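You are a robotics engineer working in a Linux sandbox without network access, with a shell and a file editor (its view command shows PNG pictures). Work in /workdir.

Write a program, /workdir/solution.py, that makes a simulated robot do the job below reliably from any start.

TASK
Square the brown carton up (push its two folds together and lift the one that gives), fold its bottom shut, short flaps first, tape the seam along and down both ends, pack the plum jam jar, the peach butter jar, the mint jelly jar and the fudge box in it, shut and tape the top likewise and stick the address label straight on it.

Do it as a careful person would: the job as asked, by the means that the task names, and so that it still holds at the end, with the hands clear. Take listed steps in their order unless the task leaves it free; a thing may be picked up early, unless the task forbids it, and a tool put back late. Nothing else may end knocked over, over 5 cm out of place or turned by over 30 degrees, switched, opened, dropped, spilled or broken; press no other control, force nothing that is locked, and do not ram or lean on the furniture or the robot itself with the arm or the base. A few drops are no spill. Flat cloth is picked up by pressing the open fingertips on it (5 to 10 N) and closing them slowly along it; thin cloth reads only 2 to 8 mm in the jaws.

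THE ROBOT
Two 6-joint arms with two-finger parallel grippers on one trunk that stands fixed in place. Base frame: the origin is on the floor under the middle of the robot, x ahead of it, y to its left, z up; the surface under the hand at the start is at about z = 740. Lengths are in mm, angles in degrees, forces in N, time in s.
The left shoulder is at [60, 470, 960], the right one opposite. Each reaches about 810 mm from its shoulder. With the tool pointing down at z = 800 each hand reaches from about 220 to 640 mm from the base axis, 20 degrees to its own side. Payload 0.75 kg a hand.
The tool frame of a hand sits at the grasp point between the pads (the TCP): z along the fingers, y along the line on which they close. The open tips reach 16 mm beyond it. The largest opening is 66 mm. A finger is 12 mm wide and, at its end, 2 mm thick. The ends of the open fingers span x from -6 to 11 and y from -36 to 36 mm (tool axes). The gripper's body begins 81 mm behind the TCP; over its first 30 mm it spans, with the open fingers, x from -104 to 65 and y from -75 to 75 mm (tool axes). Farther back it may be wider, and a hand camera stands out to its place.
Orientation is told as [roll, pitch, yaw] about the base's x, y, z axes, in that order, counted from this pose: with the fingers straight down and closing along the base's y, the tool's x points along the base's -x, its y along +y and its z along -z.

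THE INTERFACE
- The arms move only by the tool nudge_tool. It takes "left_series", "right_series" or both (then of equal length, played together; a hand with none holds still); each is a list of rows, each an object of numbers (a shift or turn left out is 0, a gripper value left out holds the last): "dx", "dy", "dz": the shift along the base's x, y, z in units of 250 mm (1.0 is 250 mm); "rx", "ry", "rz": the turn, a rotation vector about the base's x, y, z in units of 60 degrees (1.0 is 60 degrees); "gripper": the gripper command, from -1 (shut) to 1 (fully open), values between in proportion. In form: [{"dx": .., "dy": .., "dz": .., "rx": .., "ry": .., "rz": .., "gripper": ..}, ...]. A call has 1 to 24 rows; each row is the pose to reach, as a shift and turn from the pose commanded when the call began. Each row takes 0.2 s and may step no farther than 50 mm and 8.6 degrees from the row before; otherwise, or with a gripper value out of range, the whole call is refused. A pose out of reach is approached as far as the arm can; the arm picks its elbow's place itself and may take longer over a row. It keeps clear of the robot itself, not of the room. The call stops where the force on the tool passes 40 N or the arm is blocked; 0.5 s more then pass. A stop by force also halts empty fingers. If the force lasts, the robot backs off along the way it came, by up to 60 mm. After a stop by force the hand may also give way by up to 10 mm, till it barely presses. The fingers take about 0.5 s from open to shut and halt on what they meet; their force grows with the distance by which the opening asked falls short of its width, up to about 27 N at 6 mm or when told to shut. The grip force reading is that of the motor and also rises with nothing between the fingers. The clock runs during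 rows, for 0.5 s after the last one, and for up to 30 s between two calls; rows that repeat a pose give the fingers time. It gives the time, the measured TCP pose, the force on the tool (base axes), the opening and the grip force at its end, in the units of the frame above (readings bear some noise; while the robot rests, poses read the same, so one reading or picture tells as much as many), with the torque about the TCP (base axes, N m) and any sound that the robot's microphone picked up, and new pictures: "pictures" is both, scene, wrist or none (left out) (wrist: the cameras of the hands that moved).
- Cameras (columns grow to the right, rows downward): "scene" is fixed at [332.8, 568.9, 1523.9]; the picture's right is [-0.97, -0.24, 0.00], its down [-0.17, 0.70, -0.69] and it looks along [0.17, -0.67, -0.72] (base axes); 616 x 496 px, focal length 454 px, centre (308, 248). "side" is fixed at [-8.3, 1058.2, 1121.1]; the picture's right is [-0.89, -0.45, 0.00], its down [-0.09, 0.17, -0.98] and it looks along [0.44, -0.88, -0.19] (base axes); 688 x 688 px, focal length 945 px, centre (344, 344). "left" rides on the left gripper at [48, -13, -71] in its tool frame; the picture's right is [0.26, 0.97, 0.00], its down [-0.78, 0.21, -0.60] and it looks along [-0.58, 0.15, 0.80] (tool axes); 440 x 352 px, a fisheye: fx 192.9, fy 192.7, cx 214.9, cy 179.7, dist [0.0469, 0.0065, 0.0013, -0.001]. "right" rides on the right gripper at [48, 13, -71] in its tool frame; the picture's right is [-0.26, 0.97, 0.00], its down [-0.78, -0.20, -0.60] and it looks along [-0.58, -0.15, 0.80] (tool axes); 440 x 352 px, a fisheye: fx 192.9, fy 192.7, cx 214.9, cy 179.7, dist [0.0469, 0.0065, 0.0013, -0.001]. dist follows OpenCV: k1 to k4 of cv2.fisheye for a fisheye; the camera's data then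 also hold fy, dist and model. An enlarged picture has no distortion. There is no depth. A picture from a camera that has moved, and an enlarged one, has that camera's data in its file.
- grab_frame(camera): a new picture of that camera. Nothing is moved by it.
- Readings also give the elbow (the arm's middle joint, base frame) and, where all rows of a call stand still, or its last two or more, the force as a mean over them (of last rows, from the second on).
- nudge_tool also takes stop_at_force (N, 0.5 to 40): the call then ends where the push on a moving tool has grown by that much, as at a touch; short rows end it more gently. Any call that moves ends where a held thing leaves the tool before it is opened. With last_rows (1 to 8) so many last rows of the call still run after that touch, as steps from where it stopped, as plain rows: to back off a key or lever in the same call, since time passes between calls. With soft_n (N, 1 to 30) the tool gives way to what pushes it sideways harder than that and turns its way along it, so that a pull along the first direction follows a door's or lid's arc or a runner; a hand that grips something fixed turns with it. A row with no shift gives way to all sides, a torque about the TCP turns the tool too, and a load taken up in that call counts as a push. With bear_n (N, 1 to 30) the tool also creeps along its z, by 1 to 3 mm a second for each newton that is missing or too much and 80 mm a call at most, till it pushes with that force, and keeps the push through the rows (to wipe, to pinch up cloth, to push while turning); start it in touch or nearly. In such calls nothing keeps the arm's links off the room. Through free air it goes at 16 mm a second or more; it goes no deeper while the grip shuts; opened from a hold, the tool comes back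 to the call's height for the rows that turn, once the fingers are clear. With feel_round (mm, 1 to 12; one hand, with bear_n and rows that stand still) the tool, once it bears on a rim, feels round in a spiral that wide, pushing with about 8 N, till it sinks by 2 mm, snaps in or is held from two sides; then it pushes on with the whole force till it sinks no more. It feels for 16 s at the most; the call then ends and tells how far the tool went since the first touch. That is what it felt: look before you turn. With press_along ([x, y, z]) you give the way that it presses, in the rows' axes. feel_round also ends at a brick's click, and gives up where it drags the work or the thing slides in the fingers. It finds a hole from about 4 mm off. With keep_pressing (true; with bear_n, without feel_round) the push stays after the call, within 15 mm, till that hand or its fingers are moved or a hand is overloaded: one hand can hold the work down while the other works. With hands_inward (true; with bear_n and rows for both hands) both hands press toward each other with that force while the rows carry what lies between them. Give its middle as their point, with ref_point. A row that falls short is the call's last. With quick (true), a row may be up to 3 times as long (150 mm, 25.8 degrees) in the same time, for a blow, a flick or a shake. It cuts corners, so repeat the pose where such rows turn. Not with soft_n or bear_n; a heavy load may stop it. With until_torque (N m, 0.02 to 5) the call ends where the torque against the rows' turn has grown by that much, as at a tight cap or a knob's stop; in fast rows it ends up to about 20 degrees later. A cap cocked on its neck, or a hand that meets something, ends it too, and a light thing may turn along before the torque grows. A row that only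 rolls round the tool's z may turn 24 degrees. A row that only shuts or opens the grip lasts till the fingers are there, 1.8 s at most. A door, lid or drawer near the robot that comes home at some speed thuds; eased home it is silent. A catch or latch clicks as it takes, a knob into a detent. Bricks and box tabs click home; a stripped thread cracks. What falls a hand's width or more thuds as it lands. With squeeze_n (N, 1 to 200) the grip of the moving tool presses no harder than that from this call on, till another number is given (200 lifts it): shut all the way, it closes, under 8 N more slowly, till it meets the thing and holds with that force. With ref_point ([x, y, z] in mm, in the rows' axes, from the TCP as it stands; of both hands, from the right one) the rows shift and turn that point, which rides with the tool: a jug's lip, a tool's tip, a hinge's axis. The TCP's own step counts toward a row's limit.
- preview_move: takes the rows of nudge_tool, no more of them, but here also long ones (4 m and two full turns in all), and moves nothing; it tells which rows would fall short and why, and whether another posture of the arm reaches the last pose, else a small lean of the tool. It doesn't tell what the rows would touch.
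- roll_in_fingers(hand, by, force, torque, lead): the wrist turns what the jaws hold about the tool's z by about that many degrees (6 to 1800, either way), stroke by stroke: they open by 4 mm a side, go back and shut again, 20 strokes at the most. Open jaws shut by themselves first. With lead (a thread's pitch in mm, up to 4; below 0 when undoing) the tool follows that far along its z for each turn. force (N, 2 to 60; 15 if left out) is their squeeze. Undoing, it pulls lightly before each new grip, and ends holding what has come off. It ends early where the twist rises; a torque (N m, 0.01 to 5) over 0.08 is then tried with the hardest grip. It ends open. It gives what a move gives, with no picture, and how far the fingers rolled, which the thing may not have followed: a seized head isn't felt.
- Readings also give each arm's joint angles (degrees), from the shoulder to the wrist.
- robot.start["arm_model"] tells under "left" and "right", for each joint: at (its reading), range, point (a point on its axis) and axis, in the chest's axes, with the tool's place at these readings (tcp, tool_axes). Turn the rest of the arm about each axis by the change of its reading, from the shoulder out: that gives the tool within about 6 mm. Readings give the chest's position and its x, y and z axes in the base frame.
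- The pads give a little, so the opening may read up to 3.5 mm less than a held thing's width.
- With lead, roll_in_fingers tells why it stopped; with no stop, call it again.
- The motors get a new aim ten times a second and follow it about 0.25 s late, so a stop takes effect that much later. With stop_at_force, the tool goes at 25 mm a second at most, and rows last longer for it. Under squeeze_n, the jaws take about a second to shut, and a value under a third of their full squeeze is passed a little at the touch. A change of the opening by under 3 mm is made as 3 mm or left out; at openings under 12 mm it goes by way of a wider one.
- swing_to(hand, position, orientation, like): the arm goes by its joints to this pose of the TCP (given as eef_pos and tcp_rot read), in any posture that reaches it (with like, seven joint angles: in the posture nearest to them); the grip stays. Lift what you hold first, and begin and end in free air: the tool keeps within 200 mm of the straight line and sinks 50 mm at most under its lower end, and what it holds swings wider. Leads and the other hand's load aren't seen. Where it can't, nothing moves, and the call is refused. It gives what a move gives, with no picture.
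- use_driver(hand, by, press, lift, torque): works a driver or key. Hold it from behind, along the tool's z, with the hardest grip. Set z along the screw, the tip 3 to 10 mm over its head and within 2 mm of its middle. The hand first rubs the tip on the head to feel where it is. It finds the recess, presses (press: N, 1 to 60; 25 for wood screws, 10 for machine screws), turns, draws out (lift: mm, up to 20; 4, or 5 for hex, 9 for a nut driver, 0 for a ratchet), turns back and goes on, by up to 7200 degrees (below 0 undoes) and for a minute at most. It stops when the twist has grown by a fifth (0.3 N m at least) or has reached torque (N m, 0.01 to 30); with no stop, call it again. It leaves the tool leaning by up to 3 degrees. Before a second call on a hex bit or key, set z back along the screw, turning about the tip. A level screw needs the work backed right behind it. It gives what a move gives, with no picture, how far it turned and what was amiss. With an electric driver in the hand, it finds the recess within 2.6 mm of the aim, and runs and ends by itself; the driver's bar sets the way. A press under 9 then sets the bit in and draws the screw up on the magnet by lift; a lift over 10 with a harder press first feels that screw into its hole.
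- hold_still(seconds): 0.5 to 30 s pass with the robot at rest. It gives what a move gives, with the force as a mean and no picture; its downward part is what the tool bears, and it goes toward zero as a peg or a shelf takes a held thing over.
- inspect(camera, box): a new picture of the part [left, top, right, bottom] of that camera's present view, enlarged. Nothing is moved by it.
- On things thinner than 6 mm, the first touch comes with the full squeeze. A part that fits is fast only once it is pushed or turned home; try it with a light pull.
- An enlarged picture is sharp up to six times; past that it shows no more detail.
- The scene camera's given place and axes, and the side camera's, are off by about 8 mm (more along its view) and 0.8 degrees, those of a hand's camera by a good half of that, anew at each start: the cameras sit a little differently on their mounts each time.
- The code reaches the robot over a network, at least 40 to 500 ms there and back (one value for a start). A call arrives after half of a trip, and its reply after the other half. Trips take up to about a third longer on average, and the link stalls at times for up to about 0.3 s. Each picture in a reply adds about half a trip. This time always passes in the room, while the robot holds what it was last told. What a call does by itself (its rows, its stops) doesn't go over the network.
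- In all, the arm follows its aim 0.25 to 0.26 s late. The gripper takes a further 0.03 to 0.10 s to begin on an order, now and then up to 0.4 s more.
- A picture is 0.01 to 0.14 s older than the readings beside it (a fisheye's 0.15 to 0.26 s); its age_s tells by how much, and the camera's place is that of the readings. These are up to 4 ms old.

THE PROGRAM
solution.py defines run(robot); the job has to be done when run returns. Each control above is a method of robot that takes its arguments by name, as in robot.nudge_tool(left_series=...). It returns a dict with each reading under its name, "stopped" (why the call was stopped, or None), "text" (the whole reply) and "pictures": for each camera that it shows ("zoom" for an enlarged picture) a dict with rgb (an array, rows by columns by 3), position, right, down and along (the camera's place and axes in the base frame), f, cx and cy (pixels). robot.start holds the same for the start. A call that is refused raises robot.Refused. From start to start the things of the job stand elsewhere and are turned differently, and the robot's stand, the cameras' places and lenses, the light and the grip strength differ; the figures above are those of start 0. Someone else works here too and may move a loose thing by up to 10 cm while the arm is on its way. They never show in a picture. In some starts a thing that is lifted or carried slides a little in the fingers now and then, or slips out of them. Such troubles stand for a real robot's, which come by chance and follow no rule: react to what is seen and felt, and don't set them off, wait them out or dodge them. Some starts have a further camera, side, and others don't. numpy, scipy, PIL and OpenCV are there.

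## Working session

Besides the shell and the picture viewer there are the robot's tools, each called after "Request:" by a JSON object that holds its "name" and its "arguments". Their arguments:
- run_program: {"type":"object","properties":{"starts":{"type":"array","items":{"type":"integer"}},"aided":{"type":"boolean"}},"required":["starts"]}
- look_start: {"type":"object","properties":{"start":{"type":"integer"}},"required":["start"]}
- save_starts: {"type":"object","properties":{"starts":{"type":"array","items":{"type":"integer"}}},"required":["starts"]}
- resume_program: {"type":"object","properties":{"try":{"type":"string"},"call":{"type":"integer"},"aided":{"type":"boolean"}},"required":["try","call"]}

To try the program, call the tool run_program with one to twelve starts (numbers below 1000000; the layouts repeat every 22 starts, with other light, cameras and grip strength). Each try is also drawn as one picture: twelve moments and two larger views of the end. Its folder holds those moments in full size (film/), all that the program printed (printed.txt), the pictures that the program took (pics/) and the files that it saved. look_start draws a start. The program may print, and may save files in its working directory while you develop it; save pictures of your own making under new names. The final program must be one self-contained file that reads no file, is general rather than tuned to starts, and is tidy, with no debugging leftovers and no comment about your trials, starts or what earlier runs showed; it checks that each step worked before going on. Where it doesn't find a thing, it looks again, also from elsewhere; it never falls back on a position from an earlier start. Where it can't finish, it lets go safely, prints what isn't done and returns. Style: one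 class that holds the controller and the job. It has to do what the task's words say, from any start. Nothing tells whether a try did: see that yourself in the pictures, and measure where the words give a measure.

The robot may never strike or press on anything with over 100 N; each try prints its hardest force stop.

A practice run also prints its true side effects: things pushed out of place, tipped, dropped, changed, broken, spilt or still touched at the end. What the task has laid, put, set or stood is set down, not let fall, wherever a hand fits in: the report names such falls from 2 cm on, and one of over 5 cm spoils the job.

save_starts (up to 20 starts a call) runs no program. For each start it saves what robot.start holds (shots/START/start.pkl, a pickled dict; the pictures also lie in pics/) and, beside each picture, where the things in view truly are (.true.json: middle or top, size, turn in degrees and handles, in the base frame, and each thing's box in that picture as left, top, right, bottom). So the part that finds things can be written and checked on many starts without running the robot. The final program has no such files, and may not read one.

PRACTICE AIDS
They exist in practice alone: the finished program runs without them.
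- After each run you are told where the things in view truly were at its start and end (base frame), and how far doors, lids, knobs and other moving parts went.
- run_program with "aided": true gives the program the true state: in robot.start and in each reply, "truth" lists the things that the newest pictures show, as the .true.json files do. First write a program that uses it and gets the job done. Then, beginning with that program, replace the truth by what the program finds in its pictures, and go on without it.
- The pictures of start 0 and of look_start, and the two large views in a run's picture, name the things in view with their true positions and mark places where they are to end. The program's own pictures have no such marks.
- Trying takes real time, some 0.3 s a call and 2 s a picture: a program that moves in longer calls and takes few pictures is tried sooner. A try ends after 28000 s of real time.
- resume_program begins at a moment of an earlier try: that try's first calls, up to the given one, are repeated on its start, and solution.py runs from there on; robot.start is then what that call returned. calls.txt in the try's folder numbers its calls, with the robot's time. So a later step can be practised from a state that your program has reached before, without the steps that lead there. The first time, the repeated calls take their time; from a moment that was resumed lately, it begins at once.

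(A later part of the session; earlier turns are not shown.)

Request:
{"name": "run_program", "arguments": {"starts": [3,6,10,11,13,14,15,18], "aided": true}}

```text
start 3: the program ran to its end; ended at 427 s after 288 calls; force stops 1, the hardest at 40 N; side effects: parcel is still touched; parcel back bottom is still touched; picture: runs/081_start3/film.png
truly, at the start (base frame, mm): brown carton middle [419.0, 161.0, 742.0], turned -101.0 degrees; plum jam jar middle [563.0, 370.0, 773.0], turned 15.0 degrees; brown carton inside top [378.0, 169.0, 816.0], turned -101.0 degrees; peach butter jar middle [584.0, 476.0, 773.0], turned -104.0 degrees; mint jelly jar middle [501.0, -444.0, 773.0], turned -145.0 degrees; fudge box middle [684.0, -348.0, 760.0], turned -18.0 degrees; address label middle [407.0, 449.0, 815.0], turned -56.0 degrees; brown carton left bottom flap middle [345.0, 204.0, 748.0], turned to 0.0 degrees (shut 90.0, open 0.0); brown carton front bottom flap middle [336.0, 177.0, 742.0], turned to 0.0 degrees (shut 90.0, open 0.0); brown carton left wall middle [424.0, 189.0, 748.0], turned to 2.0 degrees (shut 90.0, open 0.0); brown carton left top flap middle [504.0, 173.0, 748.0], turned to 0.0 degrees (shut 90.0, open 0.0); brown carton front top flap middle [503.0, 146.0, 742.0], turned to 0.0 degrees (shut 90.0, open 0.0); brown carton back bottom flap middle [309.0, 35.0, 751.0], turned to 0.0 degrees (shut 90.0, open 0.0); label feeder middle [428.0, 463.0, 777.0], turned -56.0 degrees; brown carton back wall middle [392.0, 19.0, 751.0], turned to 178.0 degrees (shut 90.0, open 0.0); brown carton back top flap middle [476.0, 3.0, 751.0], turned to 0.0 degrees (shut 90.0, open 0.0)
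truly, at the end (base frame, mm): brown carton middle [411.0, -30.0, 860.0], turned -25.0 degrees; plum jam jar middle [647.0, 380.0, 773.0], turned 0.0 degrees; brown carton inside top [440.0, 33.0, 910.0], turned -25.0 degrees; peach butter jar middle [584.0, 476.0, 773.0], turned -104.0 degrees; mint jelly jar middle [501.0, -444.0, 773.0], turned -145.0 degrees; fudge box middle [684.0, -348.0, 760.0], turned -18.0 degrees; address label middle [407.0, 449.0, 815.0], turned -56.0 degrees; brown carton left bottom flap middle [381.0, 60.0, 917.0], turned to 83.5 degrees (shut 90.0, open 0.0); brown carton front bottom flap middle [409.0, -33.0, 945.0], turned to 8.4 degrees (shut 90.0, open 0.0); brown carton back bottom flap middle [462.0, 81.0, 955.0], turned to 27.9 degrees (shut 90.0, open 0.0); brown carton left wall middle [350.0, 80.0, 869.0], turned to 89.9 degrees (shut 90.0, open 0.0); brown carton back wall middle [473.0, 104.0, 877.0], turned to 90.1 degrees (shut 90.0, open 0.0); brown carton front top flap middle [411.0, -31.0, 776.0], turned to -16.0 degrees (shut 90.0, open 0.0); brown carton right bottom flap middle [499.0, 5.0, 917.0], turned to 83.6 degrees (shut 90.0, open 0.0); brown carton left top flap middle [353.0, 89.0, 788.0], turned to -0.3 degrees (shut 90.0, open 0.0); brown carton back top flap middle [476.0, 110.0, 792.0], turned to 5.2 degrees (shut 90.0, open 0.0)
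truly, parts that move: brown carton left bottom flap turns from 90 (shut) to 0 (open) degrees: 0 at the start, -0.8 to 157.1 on the way, 83.5 at the end; brown carton front bottom flap turns from 90 (shut) to 0 (open) degrees: 0 at the start, 0 to 19.2 on the way, 8.4 at the end; brown carton left wall turns from 90 (shut) to 0 (open) degrees: 2 at the start, 2 to 135 on the way, 89.9 at the end; brown carton left top flap turns from 90 (shut) to 0 (open) degrees: 0 at the start, -0.3 to 0.1 on the way, -0.3 at the end; brown carton front top flap turns from 90 (shut) to 0 (open) degrees: 0 at the start, -16.4 to 1 on the way, -16 at the end; brown carton back bottom flap turns from 90 (shut) to 0 (open) degrees: 0 at the start, -0.9 to 27.9 on the way, 27.9 at the end; brown carton back wall turns from 90 (shut) to 0 (open) degrees: 178 at the start, 45 to 178 on the way, 90.1 at the end; brown carton back top flap turns from 90 (shut) to 0 (open) degrees: 0 at the start, -1.2 to 16.2 on the way, 5.2 at the end
FAILED in bottom Bumped('stopped in row 10 (left hand): the force on the tool passed its limit at 40 N (the readings are from after the s

start 6: the program ran to its end; ended at 568 s after 332 calls; force stops 0; side effects: none; picture: runs/081_start6/film.png
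truly, at the start (base frame, mm): brown carton middle [415.0, 132.0, 742.0], turned -90.0 degrees; plum jam jar middle [279.0, 447.0, 773.0], turned -25.0 degrees; brown carton inside top [373.0, 132.0, 816.0], turned -90.0 degrees; peach butter jar middle [630.0, 157.0, 773.0], turned 79.0 degrees; mint jelly jar middle [593.0, -56.0, 773.0], turned 69.0 degrees; fudge box middle [501.0, -423.0, 760.0], turned -166.0 degrees; address label middle [365.0, 430.0, 815.0], turned -90.0 degrees; label feeder middle [391.0, 430.0, 777.0], turned -90.0 degrees; brown carton left wall middle [415.0, 160.0, 748.0], turned to 2.0 degrees (shut 90.0, open 0.0); brown carton left top flap middle [496.0, 160.0, 748.0], turned to 0.0 degrees (shut 90.0, open 0.0); brown carton left bottom flap middle [334.0, 160.0, 748.0], turned to 0.0 degrees (shut 90.0, open 0.0); brown carton front top flap middle [500.0, 132.0, 742.0], turned to 0.0 degrees (shut 90.0, open 0.0); brown carton front bottom flap middle [330.0, 132.0, 742.0], turned to 0.0 degrees (shut 90.0, open 0.0)
truly, at the end (base frame, mm): brown carton middle [371.0, -71.0, 790.0], turned 159.0 degrees; plum jam jar middle [279.0, 447.0, 773.0], turned -25.0 degrees; brown carton inside top [398.0, -2.0, 748.0], turned 159.0 degrees; peach butter jar middle [603.0, 381.0, 773.0], turned 80.0 degrees; mint jelly jar middle [616.0, -364.0, 773.0], turned 54.0 degrees; fudge box middle [501.0, -423.0, 760.0], turned -166.0 degrees; address label middle [365.0, 430.0, 815.0], turned -90.0 degrees; red tape gun middle [439.0, -223.0, 769.0], turned -4.0 degrees; brown carton front top flap middle [371.0, -72.0, 875.0], turned to -0.7 degrees (shut 90.0, open 0.0); brown carton back top flap middle [431.0, 64.0, 876.0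], turned to 1.1 degrees (shut 90.0, open 0.0); brown carton right top flap middle [306.0, 34.0, 871.0], turned to -0.0 degrees (shut 90.0, open 0.0); label feeder middle [391.0, 430.0, 777.0], turned -90.0 degrees; brown carton left top flap middle [495.0, -40.0, 871.0], turned to 1.3 degrees (shut 90.0, open 0.0); brown carton back wall middle [431.0, 65.0, 790.0], turned to 87.5 degrees (shut 90.0, open 0.0); brown carton right wall middle [306.0, 34.0, 790.0], turned to 92.5 degrees (shut 90.0, open 0.0); brown carton left wall middle [496.0, -40.0, 790.0], turned to 92.5 degrees (shut 90.0, open 0.0)
truly, parts that move: brown carton left wall turns from 90 (shut) to 0 (open) degrees: 2 at the start, 2 to 135 on the way, 92.5 at the end; brown carton left top flap turns from 90 (shut) to 0 (open) degrees: 0 at the start, 0 to 1.3 on the way, 1.3 at the end; brown carton left bottom flap turns from 90 (shut) to 0 (open) degrees: 0 at the start, -0.9 to 169.9 on the way, 89.9 at the end; brown carton front top flap turns from 90 (shut) to 0 (open) degrees: 0 at the start, -0.7 to 1.5 on the way, -0.7 at the end; brown carton front bottom flap turns from 90 (shut) to 0 (open) degrees: 0 at the start, 0 to 90.4 on the way, 90.2 at the end; brown carton back wall turns from 90 (shut) to 0 (open) degrees: 178 at the start, 45 to 178 on the way, 87.5 at the end; brown carton back bottom flap turns from 90 (shut) to 0 (open) degrees: 0 at the start, -0.3 to 89.8 on the way, 89.8 at the end; brown carton back top flap turns from 90 (shut) to 0 (open) degrees: 0 at the start, -0.3 to 1.8 on the way, 1.1 at the end
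FAILED in pack Unfinished('the plum jam jar is out of reach')

start 10: the program ran to its end; ended at 1317 s after 678 calls; force stops 0; side effects: none; picture: runs/081_start10/film.png
truly, at the start (base frame, mm): brown carton middle [425.0, 117.0, 742.0], turned -95.0 degrees; plum jam jar middle [531.0, 321.0, 773.0], turned 68.0 degrees; brown carton inside top [383.0, 120.0, 816.0], turned -95.0 degrees; peach butter jar middle [379.0, 308.0, 773.0], turned -78.0 degrees; mint jelly jar middle [706.0, -194.0, 773.0], turned -50.0 degrees; fudge box middle [404.0, -459.0, 760.0], turned 36.0 degrees; address label middle [384.0, 447.0, 815.0], turned -103.0 degrees; brown carton back bottom flap middle [329.0, -21.0, 751.0], turned to 0.0 degrees (shut 90.0, open 0.0); brown carton back wall middle [414.0, -28.0, 751.0], turned to 178.0 degrees (shut 90.0, open 0.0); brown carton back top flap middle [498.0, -35.0, 751.0], turned to 0.0 degrees (shut 90.0, open 0.0); red tape gun middle [439.0, -213.0, 769.0], turned 6.0 degrees; label feeder middle [409.0, 441.0, 777.0], turned -103.0 degrees; brown carton front bottom flap middle [341.0, 124.0, 742.0], turned to 0.0 degrees (shut 90.0, open 0.0); brown carton left wall middle [428.0, 144.0, 748.0], turned to 2.0 degrees (shut 90.0, open 0.0); brown carton left bottom flap middle [347.0, 151.0, 748.0], turned to 0.0 degrees (shut 90.0, open 0.0); brown carton left top flap middle [509.0, 138.0, 748.0], turned to 0.0 degrees (shut 90.0, open 0.0)
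truly, at the end (base frame, mm): brown carton middle [387.0, -64.0, 790.0], turned 160.0 degrees; plum jam jar middle [343.0, -18.0, 780.0], turned -47.0 degrees; brown carton inside top [412.0, 6.0, 748.0], turned 160.0 degrees; peach butter jar middle [447.0, -56.0, 780.0], turned 166.0 degrees; mint jelly jar middle [373.0, 63.0, 780.0], turned 44.0 degrees; fudge box middle [542.0, -500.0, 760.0], turned 49.0 degrees; address label middle [419.0, 35.0, 841.0], turned -109.0 degrees; red tape gun middle [439.0, -211.0, 769.0], turned 4.0 degrees; label feeder middle [409.0, 441.0, 777.0], turned -103.0 degrees; brown carton front top flap middle [399.0, -29.0, 838.0], turned to 90.1 degrees (shut 90.0, open 0.0); brown carton right top flap middle [348.0, 31.0, 834.0], turned to 89.8 degrees (shut 90.0, open 0.0); brown carton back top flap middle [418.0, 44.0, 838.0], turned to 89.9 degrees (shut 90.0, open 0.0); brown carton left top flap middle [469.0, -16.0, 834.0], turned to 89.8 degrees (shut 90.0, open 0.0); brown carton back wall middle [431.0, 78.0, 790.0], turned to 92.6 degrees (shut 90.0, open 0.0); brown carton right wall middle [313.0, 41.0, 790.0], turned to 87.4 degrees (shut 90.0, open 0.0); brown carton left wall middle [505.0, -27.0, 790.0], turned to 87.4 degrees (shut 90.0, open 0.0)
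truly, parts that move: brown carton back bottom flap turns from 90 (shut) to 0 (open) degrees: 0 at the start, -0.1 to 90.3 on the way, 90 at the end; brown carton back wall turns from 90 (shut) to 0 (open) degrees: 178 at the start, 45 to 178 on the way, 92.6 at the end; brown carton back top flap turns from 90 (shut) to 0 (open) degrees: 0 at the start, -0.7 to 90.5 on the way, 89.9 at the end; brown carton front bottom flap turns from 90 (shut) to 0 (open) degrees: 0 at the start, 0 to 90.4 on the way, 90 at the end; brown carton left wall turns from 90 (shut) to 0 (open) degrees: 2 at the start, 2 to 135 on the way, 87.4 at the end; brown carton left bottom flap turns from 90 (shut) to 0 (open) degrees: 0 at the start, 0 to 161.1 on the way, 89.7 at the end; brown carton left top flap turns from 90 (shut) to 0 (open) degrees: 0 at the start, -0.5 to 97.7 on the way, 89.8 at the end; brown carton front top flap turns from 90 (shut) to 0 (open) degrees: 0 at the start, -1.7 to 90.3 on the way, 90.1 at the end
through label 1316

start 11: the program ran to its end; ended at 1070 s after 638 calls; force stops 0; side effects: none; picture: runs/081_start11/film.png
truly, at the start (base frame, mm): brown carton middle [384.0, 72.0, 742.0], turned -79.0 degrees; plum jam jar middle [597.0, 365.0, 773.0], turned -34.0 degrees; brown carton inside top [343.0, 65.0, 816.0], turned -79.0 degrees; peach butter jar middle [431.0, 476.0, 773.0], turned -103.0 degrees; mint jelly jar middle [459.0, -510.0, 773.0], turned 74.0 degrees; fudge box middle [681.0, -314.0, 760.0], turned 71.0 degrees; address label middle [359.0, 278.0, 815.0], turned -85.0 degrees; label feeder middle [385.0, 280.0, 777.0], turned -85.0 degrees; brown carton left wall middle [379.0, 100.0, 748.0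], turned to 2.0 degrees (shut 90.0, open 0.0); brown carton left top flap middle [459.0, 115.0, 748.0], turned to 0.0 degrees (shut 90.0, open 0.0); brown carton left bottom flap middle [299.0, 85.0, 748.0], turned to 0.0 degrees (shut 90.0, open 0.0); brown carton back bottom flap middle [327.0, -86.0, 751.0], turned to 0.0 degrees (shut 90.0, open 0.0); brown carton front top flap middle [468.0, 88.0, 742.0], turned to 0.0 degrees (shut 90.0, open 0.0); brown carton back wall middle [411.0, -70.0, 751.0], turned to 178.0 degrees (shut 90.0, open 0.0); brown carton front bottom flap middle [301.0, 57.0, 742.0], turned to 0.0 degrees (shut 90.0, open 0.0); brown carton back top flap middle [494.0, -54.0, 751.0], turned to 0.0 degrees (shut 90.0, open 0.0)
truly, at the end (base frame, mm): brown carton middle [373.0, -76.0, 790.0], turned 158.0 degrees; plum jam jar middle [334.0, -31.0, 780.0], turned -156.0 degrees; brown carton inside top [401.0, -8.0, 748.0], turned 158.0 degrees; peach butter jar middle [431.0, -65.0, 780.0], turned 121.0 degrees; mint jelly jar middle [364.0, 58.0, 780.0], turned -139.0 degrees; fudge box middle [411.0, 19.0, 765.0], turned -115.0 degrees; address label middle [406.0, 21.0, 840.0], turned -110.0 degrees; red tape gun middle [445.0, -307.0, 769.0], turned 3.0 degrees; label feeder middle [383.0, 282.0, 777.0], turned -86.0 degrees; brown carton front top flap middle [387.0, -42.0, 838.0], turned to 90.2 degrees (shut 90.0, open 0.0); brown carton left top flap middle [457.0, -32.0, 834.0], turned to 89.8 degrees (shut 90.0, open 0.0); brown carton right top flap middle [338.0, 19.0, 834.0], turned to 89.8 degrees (shut 90.0, open 0.0); brown carton back top flap middle [409.0, 29.0, 838.0], turned to 89.9 degrees (shut 90.0, open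 0.0); brown carton back wall middle [423.0, 64.0, 790.0], turned to 92.7 degrees (shut 90.0, open 0.0); brown carton left wall middle [492.0, -45.0, 790.0], turned to 87.3 degrees (shut 90.0, open 0.0); brown carton right wall middle [304.0, 32.0, 790.0], turned to 87.3 degrees (shut 90.0, open 0.0)
truly, parts that move: brown carton left wall turns from 90 (shut) to 0 (open) degrees: 2 at the start, 2 to 135 on the way, 87.3 at the end; brown carton left top flap turns from 90 (shut) to 0 (open) degrees: 0 at the start, 0 to 96.7 on the way, 89.8 at the end; brown carton left bottom flap turns from 90 (shut) to 0 (open) degrees: 0 at the start, 0 to 163.8 on the way, 89.7 at the end; brown carton back bottom flap turns from 90 (shut) to 0 (open) degrees: 0 at the start, -0.2 to 90.4 on the way, 90 at the end; brown carton front top flap turns from 90 (shut) to 0 (open) degrees: 0 at the start, -1.7 to 90.4 on the way, 90.2 at the end; brown carton back wall turns from 90 (shut) to 0 (open) degrees: 178 at the start, 45 to 178 on the way, 92.7 at the end; brown carton front bottom flap turns from 90 (shut) to 0 (open) degrees: 0 at the start, 0 to 90.6 on the way, 90 at the end; brown carton back top flap turns from 90 (shut) to 0 (open) degrees: 0 at the start, -1.1 to 90.3 on the way, 89.9 at the end
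through label 1070

start 13: the program ran to its end; ended at 956 s after 510 calls; force stops 1, the hardest at 45 N; side effects: parcel front top is still touched; parcel fudge is still touched; picture: runs/081_start13/film.png
truly, at the start (base frame, mm): brown carton middle [501.0, 161.0, 742.0], turned -92.0 degrees; plum jam jar middle [507.0, 366.0, 773.0], turned -42.0 degrees; brown carton inside top [459.0, 162.0, 816.0], turned -92.0 degrees; peach butter jar middle [634.0, 317.0, 773.0], turned -69.0 degrees; mint jelly jar middle [664.0, -345.0, 773.0], turned -157.0 degrees; fudge box middle [563.0, -383.0, 760.0], turned 175.0 degrees; address label middle [365.0, 430.0, 815.0], turned -90.0 degrees; label feeder middle [391.0, 430.0, 777.0], turned -90.0 degrees; brown carton back bottom flap middle [412.0, 19.0, 751.0], turned to 0.0 degrees (shut 90.0, open 0.0); brown carton left bottom flap middle [421.0, 191.0, 748.0], turned to 0.0 degrees (shut 90.0, open 0.0); brown carton right bottom flap middle [415.0, -9.0, 744.0], turned to -0.0 degrees (shut 90.0, open 0.0); brown carton left wall middle [502.0, 188.0, 748.0], turned to 2.0 degrees (shut 90.0, open 0.0); brown carton front bottom flap middle [416.0, 163.0, 742.0], turned to 0.0 degrees (shut 90.0, open 0.0); brown carton left top flap middle [583.0, 186.0, 748.0], turned to 0.0 degrees (shut 90.0, open 0.0); brown carton back wall middle [497.0, 16.0, 751.0], turned to 178.0 degrees (shut 90.0, open 0.0); brown carton right wall middle [496.0, -12.0, 744.0], turned to 2.0 degrees (shut 90.0, open 0.0)
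truly, at the end (base frame, mm): brown carton middle [374.0, -82.0, 790.0], turned 158.0 degrees; plum jam jar middle [339.0, -37.0, 780.0], turned -169.0 degrees; brown carton inside top [402.0, -14.0, 748.0], turned 158.0 degrees; peach butter jar middle [438.0, -71.0, 780.0], turned 175.0 degrees; mint jelly jar middle [369.0, 37.0, 780.0], turned -67.0 degrees; fudge box middle [418.0, 16.0, 865.0], turned -112.0 degrees; address label middle [365.0, 430.0, 815.0], turned -90.0 degrees; brown carton back top flap middle [428.0, 59.0, 875.0], turned to -4.5 degrees (shut 90.0, open 0.0); brown carton back wall middle [427.0, 57.0, 790.0], turned to 91.7 degrees (shut 90.0, open 0.0); brown carton front top flap middle [377.0, -75.0, 874.0], turned to 12.4 degrees (shut 90.0, open 0.0); brown carton left top flap middle [495.0, -52.0, 871.0], turned to 0.0 degrees (shut 90.0, open 0.0); brown carton right top flap middle [306.0, 26.0, 871.0], turned to -0.0 degrees (shut 90.0, open 0.0); brown carton left wall middle [495.0, -51.0, 790.0], turned to 88.3 degrees (shut 90.0, open 0.0); brown carton back bottom flap middle [413.0, 22.0, 742.0], turned to 90.3 degrees (shut 90.0, open 0.0); brown carton right wall middle [306.0, 26.0, 790.0], turned to 88.3 degrees (shut 90.0, open 0.0); brown carton left bottom flap middle [460.0, -38.0, 746.0], turned to 89.9 degrees (shut 90.0, open 0.0)
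truly, parts that move: brown carton back bottom flap turns from 90 (shut) to 0 (open) degrees: 0 at the start, -0.3 to 90.4 on the way, 90.3 at the end; brown carton left bottom flap turns from 90 (shut) to 0 (open) degrees: 0 at the start, 0 to 158.3 on the way, 89.9 at the end; brown carton right bottom flap turns from 90 (shut) to 0 (open) degrees: -0 at the start, -0.6 to 160.4 on the way, 89.9 at the end; brown carton left wall turns from 90 (shut) to 0 (open) degrees: 2 at the start, 2 to 135 on the way, 88.3 at the end; brown carton front bottom flap turns from 90 (shut) to 0 (open) degrees: 0 at the start, 0 to 90.4 on the way, 90.2 at the end; brown carton left top flap turns from 90 (shut) to 0 (open) degrees: 0 at the start, 0 to 0.7 on the way, 0 at the end; brown carton back wall turns from 90 (shut) to 0 (open) degrees: 178 at the start, 45 to 178 on the way, 91.7 at the end; brown carton right wall turns from 90 (shut) to 0 (open) degrees: 2 at the start, 2 to 135 on the way, 88.3 at the end
FAILED in pack Bumped('stopped in row 5 (right hand): the force on the tool passed its limit at 45 N (the readings are from after the s

start 14: the program ran to its end; ended at 1028 s after 683 calls; force stops 0; side effects: none; picture: runs/081_start14/film.png
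truly, at the start (base frame, mm): brown carton middle [386.0, 21.0, 742.0], turned 20.0 degrees; plum jam jar middle [642.0, 171.0, 773.0], turned -117.0 degrees; brown carton inside top [400.0, -19.0, 816.0], turned 20.0 degrees; peach butter jar middle [588.0, 284.0, 773.0], turned 141.0 degrees; mint jelly jar middle [664.0, -423.0, 773.0], turned -89.0 degrees; fudge box middle [474.0, -163.0, 760.0], turned 59.0 degrees; address label middle [354.0, 247.0, 815.0], turned -72.0 degrees; brown carton left bottom flap middle [387.0, -65.0, 748.0], turned to 0.0 degrees (shut 90.0, open 0.0); brown carton left wall middle [360.0, 11.0, 748.0], turned to 2.0 degrees (shut 90.0, open 0.0); brown carton front bottom flap middle [415.0, -59.0, 742.0], turned to 0.0 degrees (shut 90.0, open 0.0); brown carton left top flap middle [332.0, 88.0, 748.0], turned to 0.0 degrees (shut 90.0, open 0.0); brown carton front top flap middle [357.0, 101.0, 742.0], turned to 0.0 degrees (shut 90.0, open 0.0); red tape gun middle [439.0, -313.0, 769.0], turned 6.0 degrees; brown carton back bottom flap middle [551.0, -10.0, 751.0], turned to 0.0 degrees (shut 90.0, open 0.0); brown carton back wall middle [522.0, 70.0, 751.0], turned to 178.0 degrees (shut 90.0, open 0.0)
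truly, at the end (base frame, mm): brown carton middle [374.0, -91.0, 790.0], turned 157.0 degrees; plum jam jar middle [343.0, -41.0, 780.0], turned 81.0 degrees; peach butter jar middle [435.0, -82.0, 780.0], turned 62.0 degrees; mint jelly jar middle [369.0, 39.0, 780.0], turned 25.0 degrees; fudge box middle [421.0, -3.0, 763.0], turned -115.0 degrees; address label middle [356.0, 250.0, 815.0], turned -70.0 degrees; red tape gun middle [443.0, -307.0, 769.0], turned 2.0 degrees; label feeder middle [380.0, 259.0, 777.0], turned -70.0 degrees; brown carton front top flap middle [388.0, -57.0, 838.0], turned to 90.1 degrees (shut 90.0, open 0.0); brown carton left top flap middle [466.0, -47.0, 834.0], turned to 89.8 degrees (shut 90.0, open 0.0); brown carton left wall middle [499.0, -63.0, 790.0], turned to 92.4 degrees (shut 90.0, open 0.0); brown carton right top flap middle [344.0, 0.0, 834.0], turned to 89.8 degrees (shut 90.0, open 0.0); brown carton back top flap middle [422.0, 9.0, 838.0], turned to 89.8 degrees (shut 90.0, open 0.0); brown carton back wall middle [436.0, 44.0, 790.0], turned to 87.6 degrees (shut 90.0, open 0.0); brown carton right wall middle [311.0, 15.0, 790.0], turned to 92.4 degrees (shut 90.0, open 0.0); brown carton left bottom flap middle [466.0, -47.0, 745.0], turned to 89.7 degrees (shut 90.0, open 0.0)
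truly, parts that move: brown carton left bottom flap turns from 90 (shut) to 0 (open) degrees: 0 at the start, -0.3 to 172 on the way, 89.7 at the end; brown carton left wall turns from 90 (shut) to 0 (open) degrees: 2 at the start, 2 to 135 on the way, 92.4 at the end; brown carton front bottom flap turns from 90 (shut) to 0 (open) degrees: 0 at the start, 0 to 90.4 on the way, 90 at the end; brown carton left top flap turns from 90 (shut) to 0 (open) degrees: 0 at the start, 0 to 98.5 on the way, 89.8 at the end; brown carton front top flap turns from 90 (shut) to 0 (open) degrees: 0 at the start, -1.3 to 90.4 on the way, 90.1 at the end; brown carton back bottom flap turns from 90 (shut) to 0 (open) degrees: 0 at the start, -0.2 to 90 on the way, 90 at the end; brown carton back wall turns from 90 (shut) to 0 (open) degrees: 178 at the start, 45 to 178 on the way, 87.6 at the end; brown carton back top flap turns from 90 (shut) to 0 (open) degrees: 0 at the start, -0.5 to 90.5 on the way, 89.8 at the end
through label 1028

start 15: the program ran to its end; ended at 927 s after 598 calls; force stops 0; side effects: none; picture: runs/081_start15/film.png
truly, at the start (base frame, mm): brown carton middle [475.0, -2.0, 742.0], turned -109.0 degrees; plum jam jar middle [561.0, 210.0, 773.0], turned 69.0 degrees; brown carton inside top [435.0, 12.0, 816.0], turned -109.0 degrees; peach butter jar middle [651.0, -87.0, 773.0], turned -65.0 degrees; mint jelly jar middle [329.0, -549.0, 773.0], turned -86.0 degrees; fudge box middle [643.0, -213.0, 760.0], turned 41.0 degrees; address label middle [326.0, 241.0, 815.0], turned -86.0 degrees; brown carton back bottom flap middle [348.0, -112.0, 751.0], turned to 0.0 degrees (shut 90.0, open 0.0); brown carton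 right bottom flap middle [343.0, -139.0, 744.0], turned to -0.0 degrees (shut 90.0, open 0.0); label feeder middle [352.0, 243.0, 777.0], turned -86.0 degrees; brown carton back wall middle [429.0, -139.0, 751.0], turned to 178.0 degrees (shut 90.0, open 0.0); brown carton left bottom flap middle [407.0, 50.0, 748.0], turned to 0.0 degrees (shut 90.0, open 0.0); brown carton front bottom flap middle [394.0, 25.0, 742.0], turned to 0.0 degrees (shut 90.0, open 0.0); brown carton back top flap middle [510.0, -166.0, 751.0], turned to 0.0 degrees (shut 90.0, open 0.0); brown carton left wall middle [484.0, 25.0, 748.0], turned to 2.0 degrees (shut 90.0, open 0.0); red tape gun middle [439.0, -413.0, 769.0], turned 6.0 degrees
truly, at the end (base frame, mm): brown carton middle [348.0, -51.0, 790.0], turned 142.0 degrees; plum jam jar middle [323.0, 4.0, 780.0], turned -97.0 degrees; brown carton inside top [393.0, 8.0, 748.0], turned 142.0 degrees; peach butter jar middle [373.0, 77.0, 780.0], turned -69.0 degrees; mint jelly jar middle [469.0, 9.0, 780.0], turned -155.0 degrees; fudge box middle [413.0, 26.0, 765.0], turned 48.0 degrees; address label middle [327.0, 241.0, 815.0], turned -85.0 degrees; brown carton back top flap middle [422.0, 43.0, 861.0], turned to 51.8 degrees (shut 90.0, open 0.0); brown carton front top flap middle [366.0, -28.0, 861.0], turned to 51.8 degrees (shut 90.0, open 0.0); brown carton right top flap middle [342.0, 47.0, 836.0], turned to 87.5 degrees (shut 90.0, open 0.0); brown carton left top flap middle [446.0, -32.0, 836.0], turned to 87.5 degrees (shut 90.0, open 0.0); brown carton right wall middle [313.0, 70.0, 790.0], turned to 90.7 degrees (shut 90.0, open 0.0); brown carton back wall middle [440.0, 66.0, 790.0], turned to 89.3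 degrees (shut 90.0, open 0.0); brown carton right bottom flap middle [342.0, 47.0, 745.0], turned to 89.7 degrees (shut 90.0, open 0.0); brown carton left wall middle [475.0, -54.0, 790.0], turned to 90.7 degrees (shut 90.0, open 0.0); brown carton back bottom flap middle [417.0, 37.0, 742.0], turned to 90.0 degrees (shut 90.0, open 0.0)
truly, parts that move: brown carton back bottom flap turns from 90 (shut) to 0 (open) degrees: 0 at the start, -1 to 90.1 on the way, 90 at the end; brown carton right bottom flap turns from 90 (shut) to 0 (open) degrees: -0 at the start, -0.8 to 156.3 on the way, 89.7 at the end; brown carton back wall turns from 90 (shut) to 0 (open) degrees: 178 at the start, 45 to 178 on the way, 89.3 at the end; brown carton left bottom flap turns from 90 (shut) to 0 (open) degrees: 0 at the start, -1.8 to 162.4 on the way, 89.8 at the end; brown carton front bottom flap turns from 90 (shut) to 0 (open) degrees: 0 at the start, 0 to 90.4 on the way, 90 at the end; brown carton back top flap turns from 90 (shut) to 0 (open) degrees: 0 at the start, 0 to 90.6 on the way, 51.8 at the end; brown carton left wall turns from 90 (shut) to 0 (open) degrees: 2 at the start, 2 to 135 on the way, 90.7 at the end; brown carton left top flap turns from 90 (shut) to 0 (open) degrees: 0 at the start, 0 to 95.1 on the way, 87.5 at the end
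FAILED in top Unfinished('the flaps would not stay shut')

start 18: the program ran to its end; ended at 607 s after 309 calls; force stops 0; side effects: none; picture: runs/081_start18/film.png
truly, at the start (base frame, mm): brown carton middle [369.0, -97.0, 742.0], turned -62.0 degrees; plum jam jar middle [616.0, -104.0, 773.0], turned -114.0 degrees; brown carton inside top [332.0, -117.0, 816.0], turned -62.0 degrees; peach butter jar middle [512.0, 355.0, 773.0], turned 9.0 degrees; mint jelly jar middle [433.0, -595.0, 773.0], turned 84.0 degrees; fudge box middle [649.0, -278.0, 760.0], turned 35.0 degrees; address label middle [453.0, 209.0, 815.0], turned -119.0 degrees; brown carton back bottom flap middle [363.0, -265.0, 751.0], turned to 0.0 degrees (shut 90.0, open 0.0); brown carton back wall middle [438.0, -225.0, 751.0], turned to 178.0 degrees (shut 90.0, open 0.0); brown carton back top flap middle [513.0, -185.0, 751.0], turned to 0.0 degrees (shut 90.0, open 0.0); red tape gun middle [439.0, -413.0, 769.0], turned 6.0 degrees; brown carton left wall middle [356.0, -73.0, 748.0], turned to 2.0 degrees (shut 90.0, open 0.0); brown carton front bottom flap middle [294.0, -137.0, 742.0], turned to 0.0 degrees (shut 90.0, open 0.0); brown carton left bottom flap middle [285.0, -111.0, 748.0], turned to 0.0 degrees (shut 90.0, open 0.0); brown carton left top flap middle [428.0, -35.0, 748.0], turned to 0.0 degrees (shut 90.0, open 0.0); label feeder middle [476.0, 196.0, 777.0], turned -119.0 degrees
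truly, at the end (base frame, mm): brown carton middle [367.0, -53.0, 861.0], turned -9.0 degrees; plum jam jar middle [616.0, -104.0, 773.0], turned -114.0 degrees; brown carton inside top [378.0, 20.0, 904.0], turned -9.0 degrees; peach butter jar middle [512.0, 355.0, 773.0], turned 9.0 degrees; mint jelly jar middle [433.0, -595.0, 773.0], turned 84.0 degrees; fudge box middle [649.0, -278.0, 760.0], turned 35.0 degrees; address label middle [451.0, 218.0, 815.0], turned -113.0 degrees; brown carton back bottom flap middle [397.0, 92.0, 947.0], turned to 0.8 degrees (shut 90.0, open 0.0); brown carton front bottom flap middle [367.0, -52.0, 947.0], turned to 1.4 degrees (shut 90.0, open 0.0); brown carton left bottom flap middle [317.0, 29.0, 902.0], turned to 96.4 degrees (shut 90.0, open 0.0); brown carton back wall middle [397.0, 92.0, 861.0], turned to 92.7 degrees (shut 90.0, open 0.0); brown carton right bottom flap middle [471.0, 6.0, 941.0], turned to 17.8 degrees (shut 90.0, open 0.0); brown carton left wall middle [281.0, 36.0, 861.0], turned to 87.3 degrees (shut 90.0, open 0.0); brown carton right wall middle [482.0, 4.0, 861.0], turned to 87.3 degrees (shut 90.0, open 0.0); brown carton back top flap middle [397.0, 92.0, 776.0], turned to 1.4 degrees (shut 90.0, open 0.0); brown carton front top flap middle [367.0, -54.0, 776.0], turned to -1.3 degrees (shut 90.0, open 0.0)
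truly, parts that move: brown carton back bottom flap turns from 90 (shut) to 0 (open) degrees: 0 at the start, 0 to 3.5 on the way, 0.8 at the end; brown carton back wall turns from 90 (shut) to 0 (open) degrees: 178 at the start, 45 to 178 on the way, 92.7 at the end; brown carton back top flap turns from 90 (shut) to 0 (open) degrees: 0 at the start, -0.3 to 8.5 on the way, 1.4 at the end; brown carton left wall turns from 90 (shut) to 0 (open) degrees: 2 at the start, 2 to 135 on the way, 87.3 at the end; brown carton front bottom flap turns from 90 (shut) to 0 (open) degrees: 0 at the start, -0.1 to 4.1 on the way, 1.4 at the end; brown carton left bottom flap turns from 90 (shut) to 0 (open) degrees: 0 at the start, -0.4 to 166.9 on the way, 96.4 at the end; brown carton left top flap turns from 90 (shut) to 0 (open) degrees: 0 at the start, 0 to 0 on the way, -0 at the end; brown carton front top flap turns from 90 (shut) to 0 (open) degrees: 0 at the start, -7.8 to 1.9 on the way, -1.3 at the end
FAILED in bottom Unfinished('the flaps would not stay shut')
```

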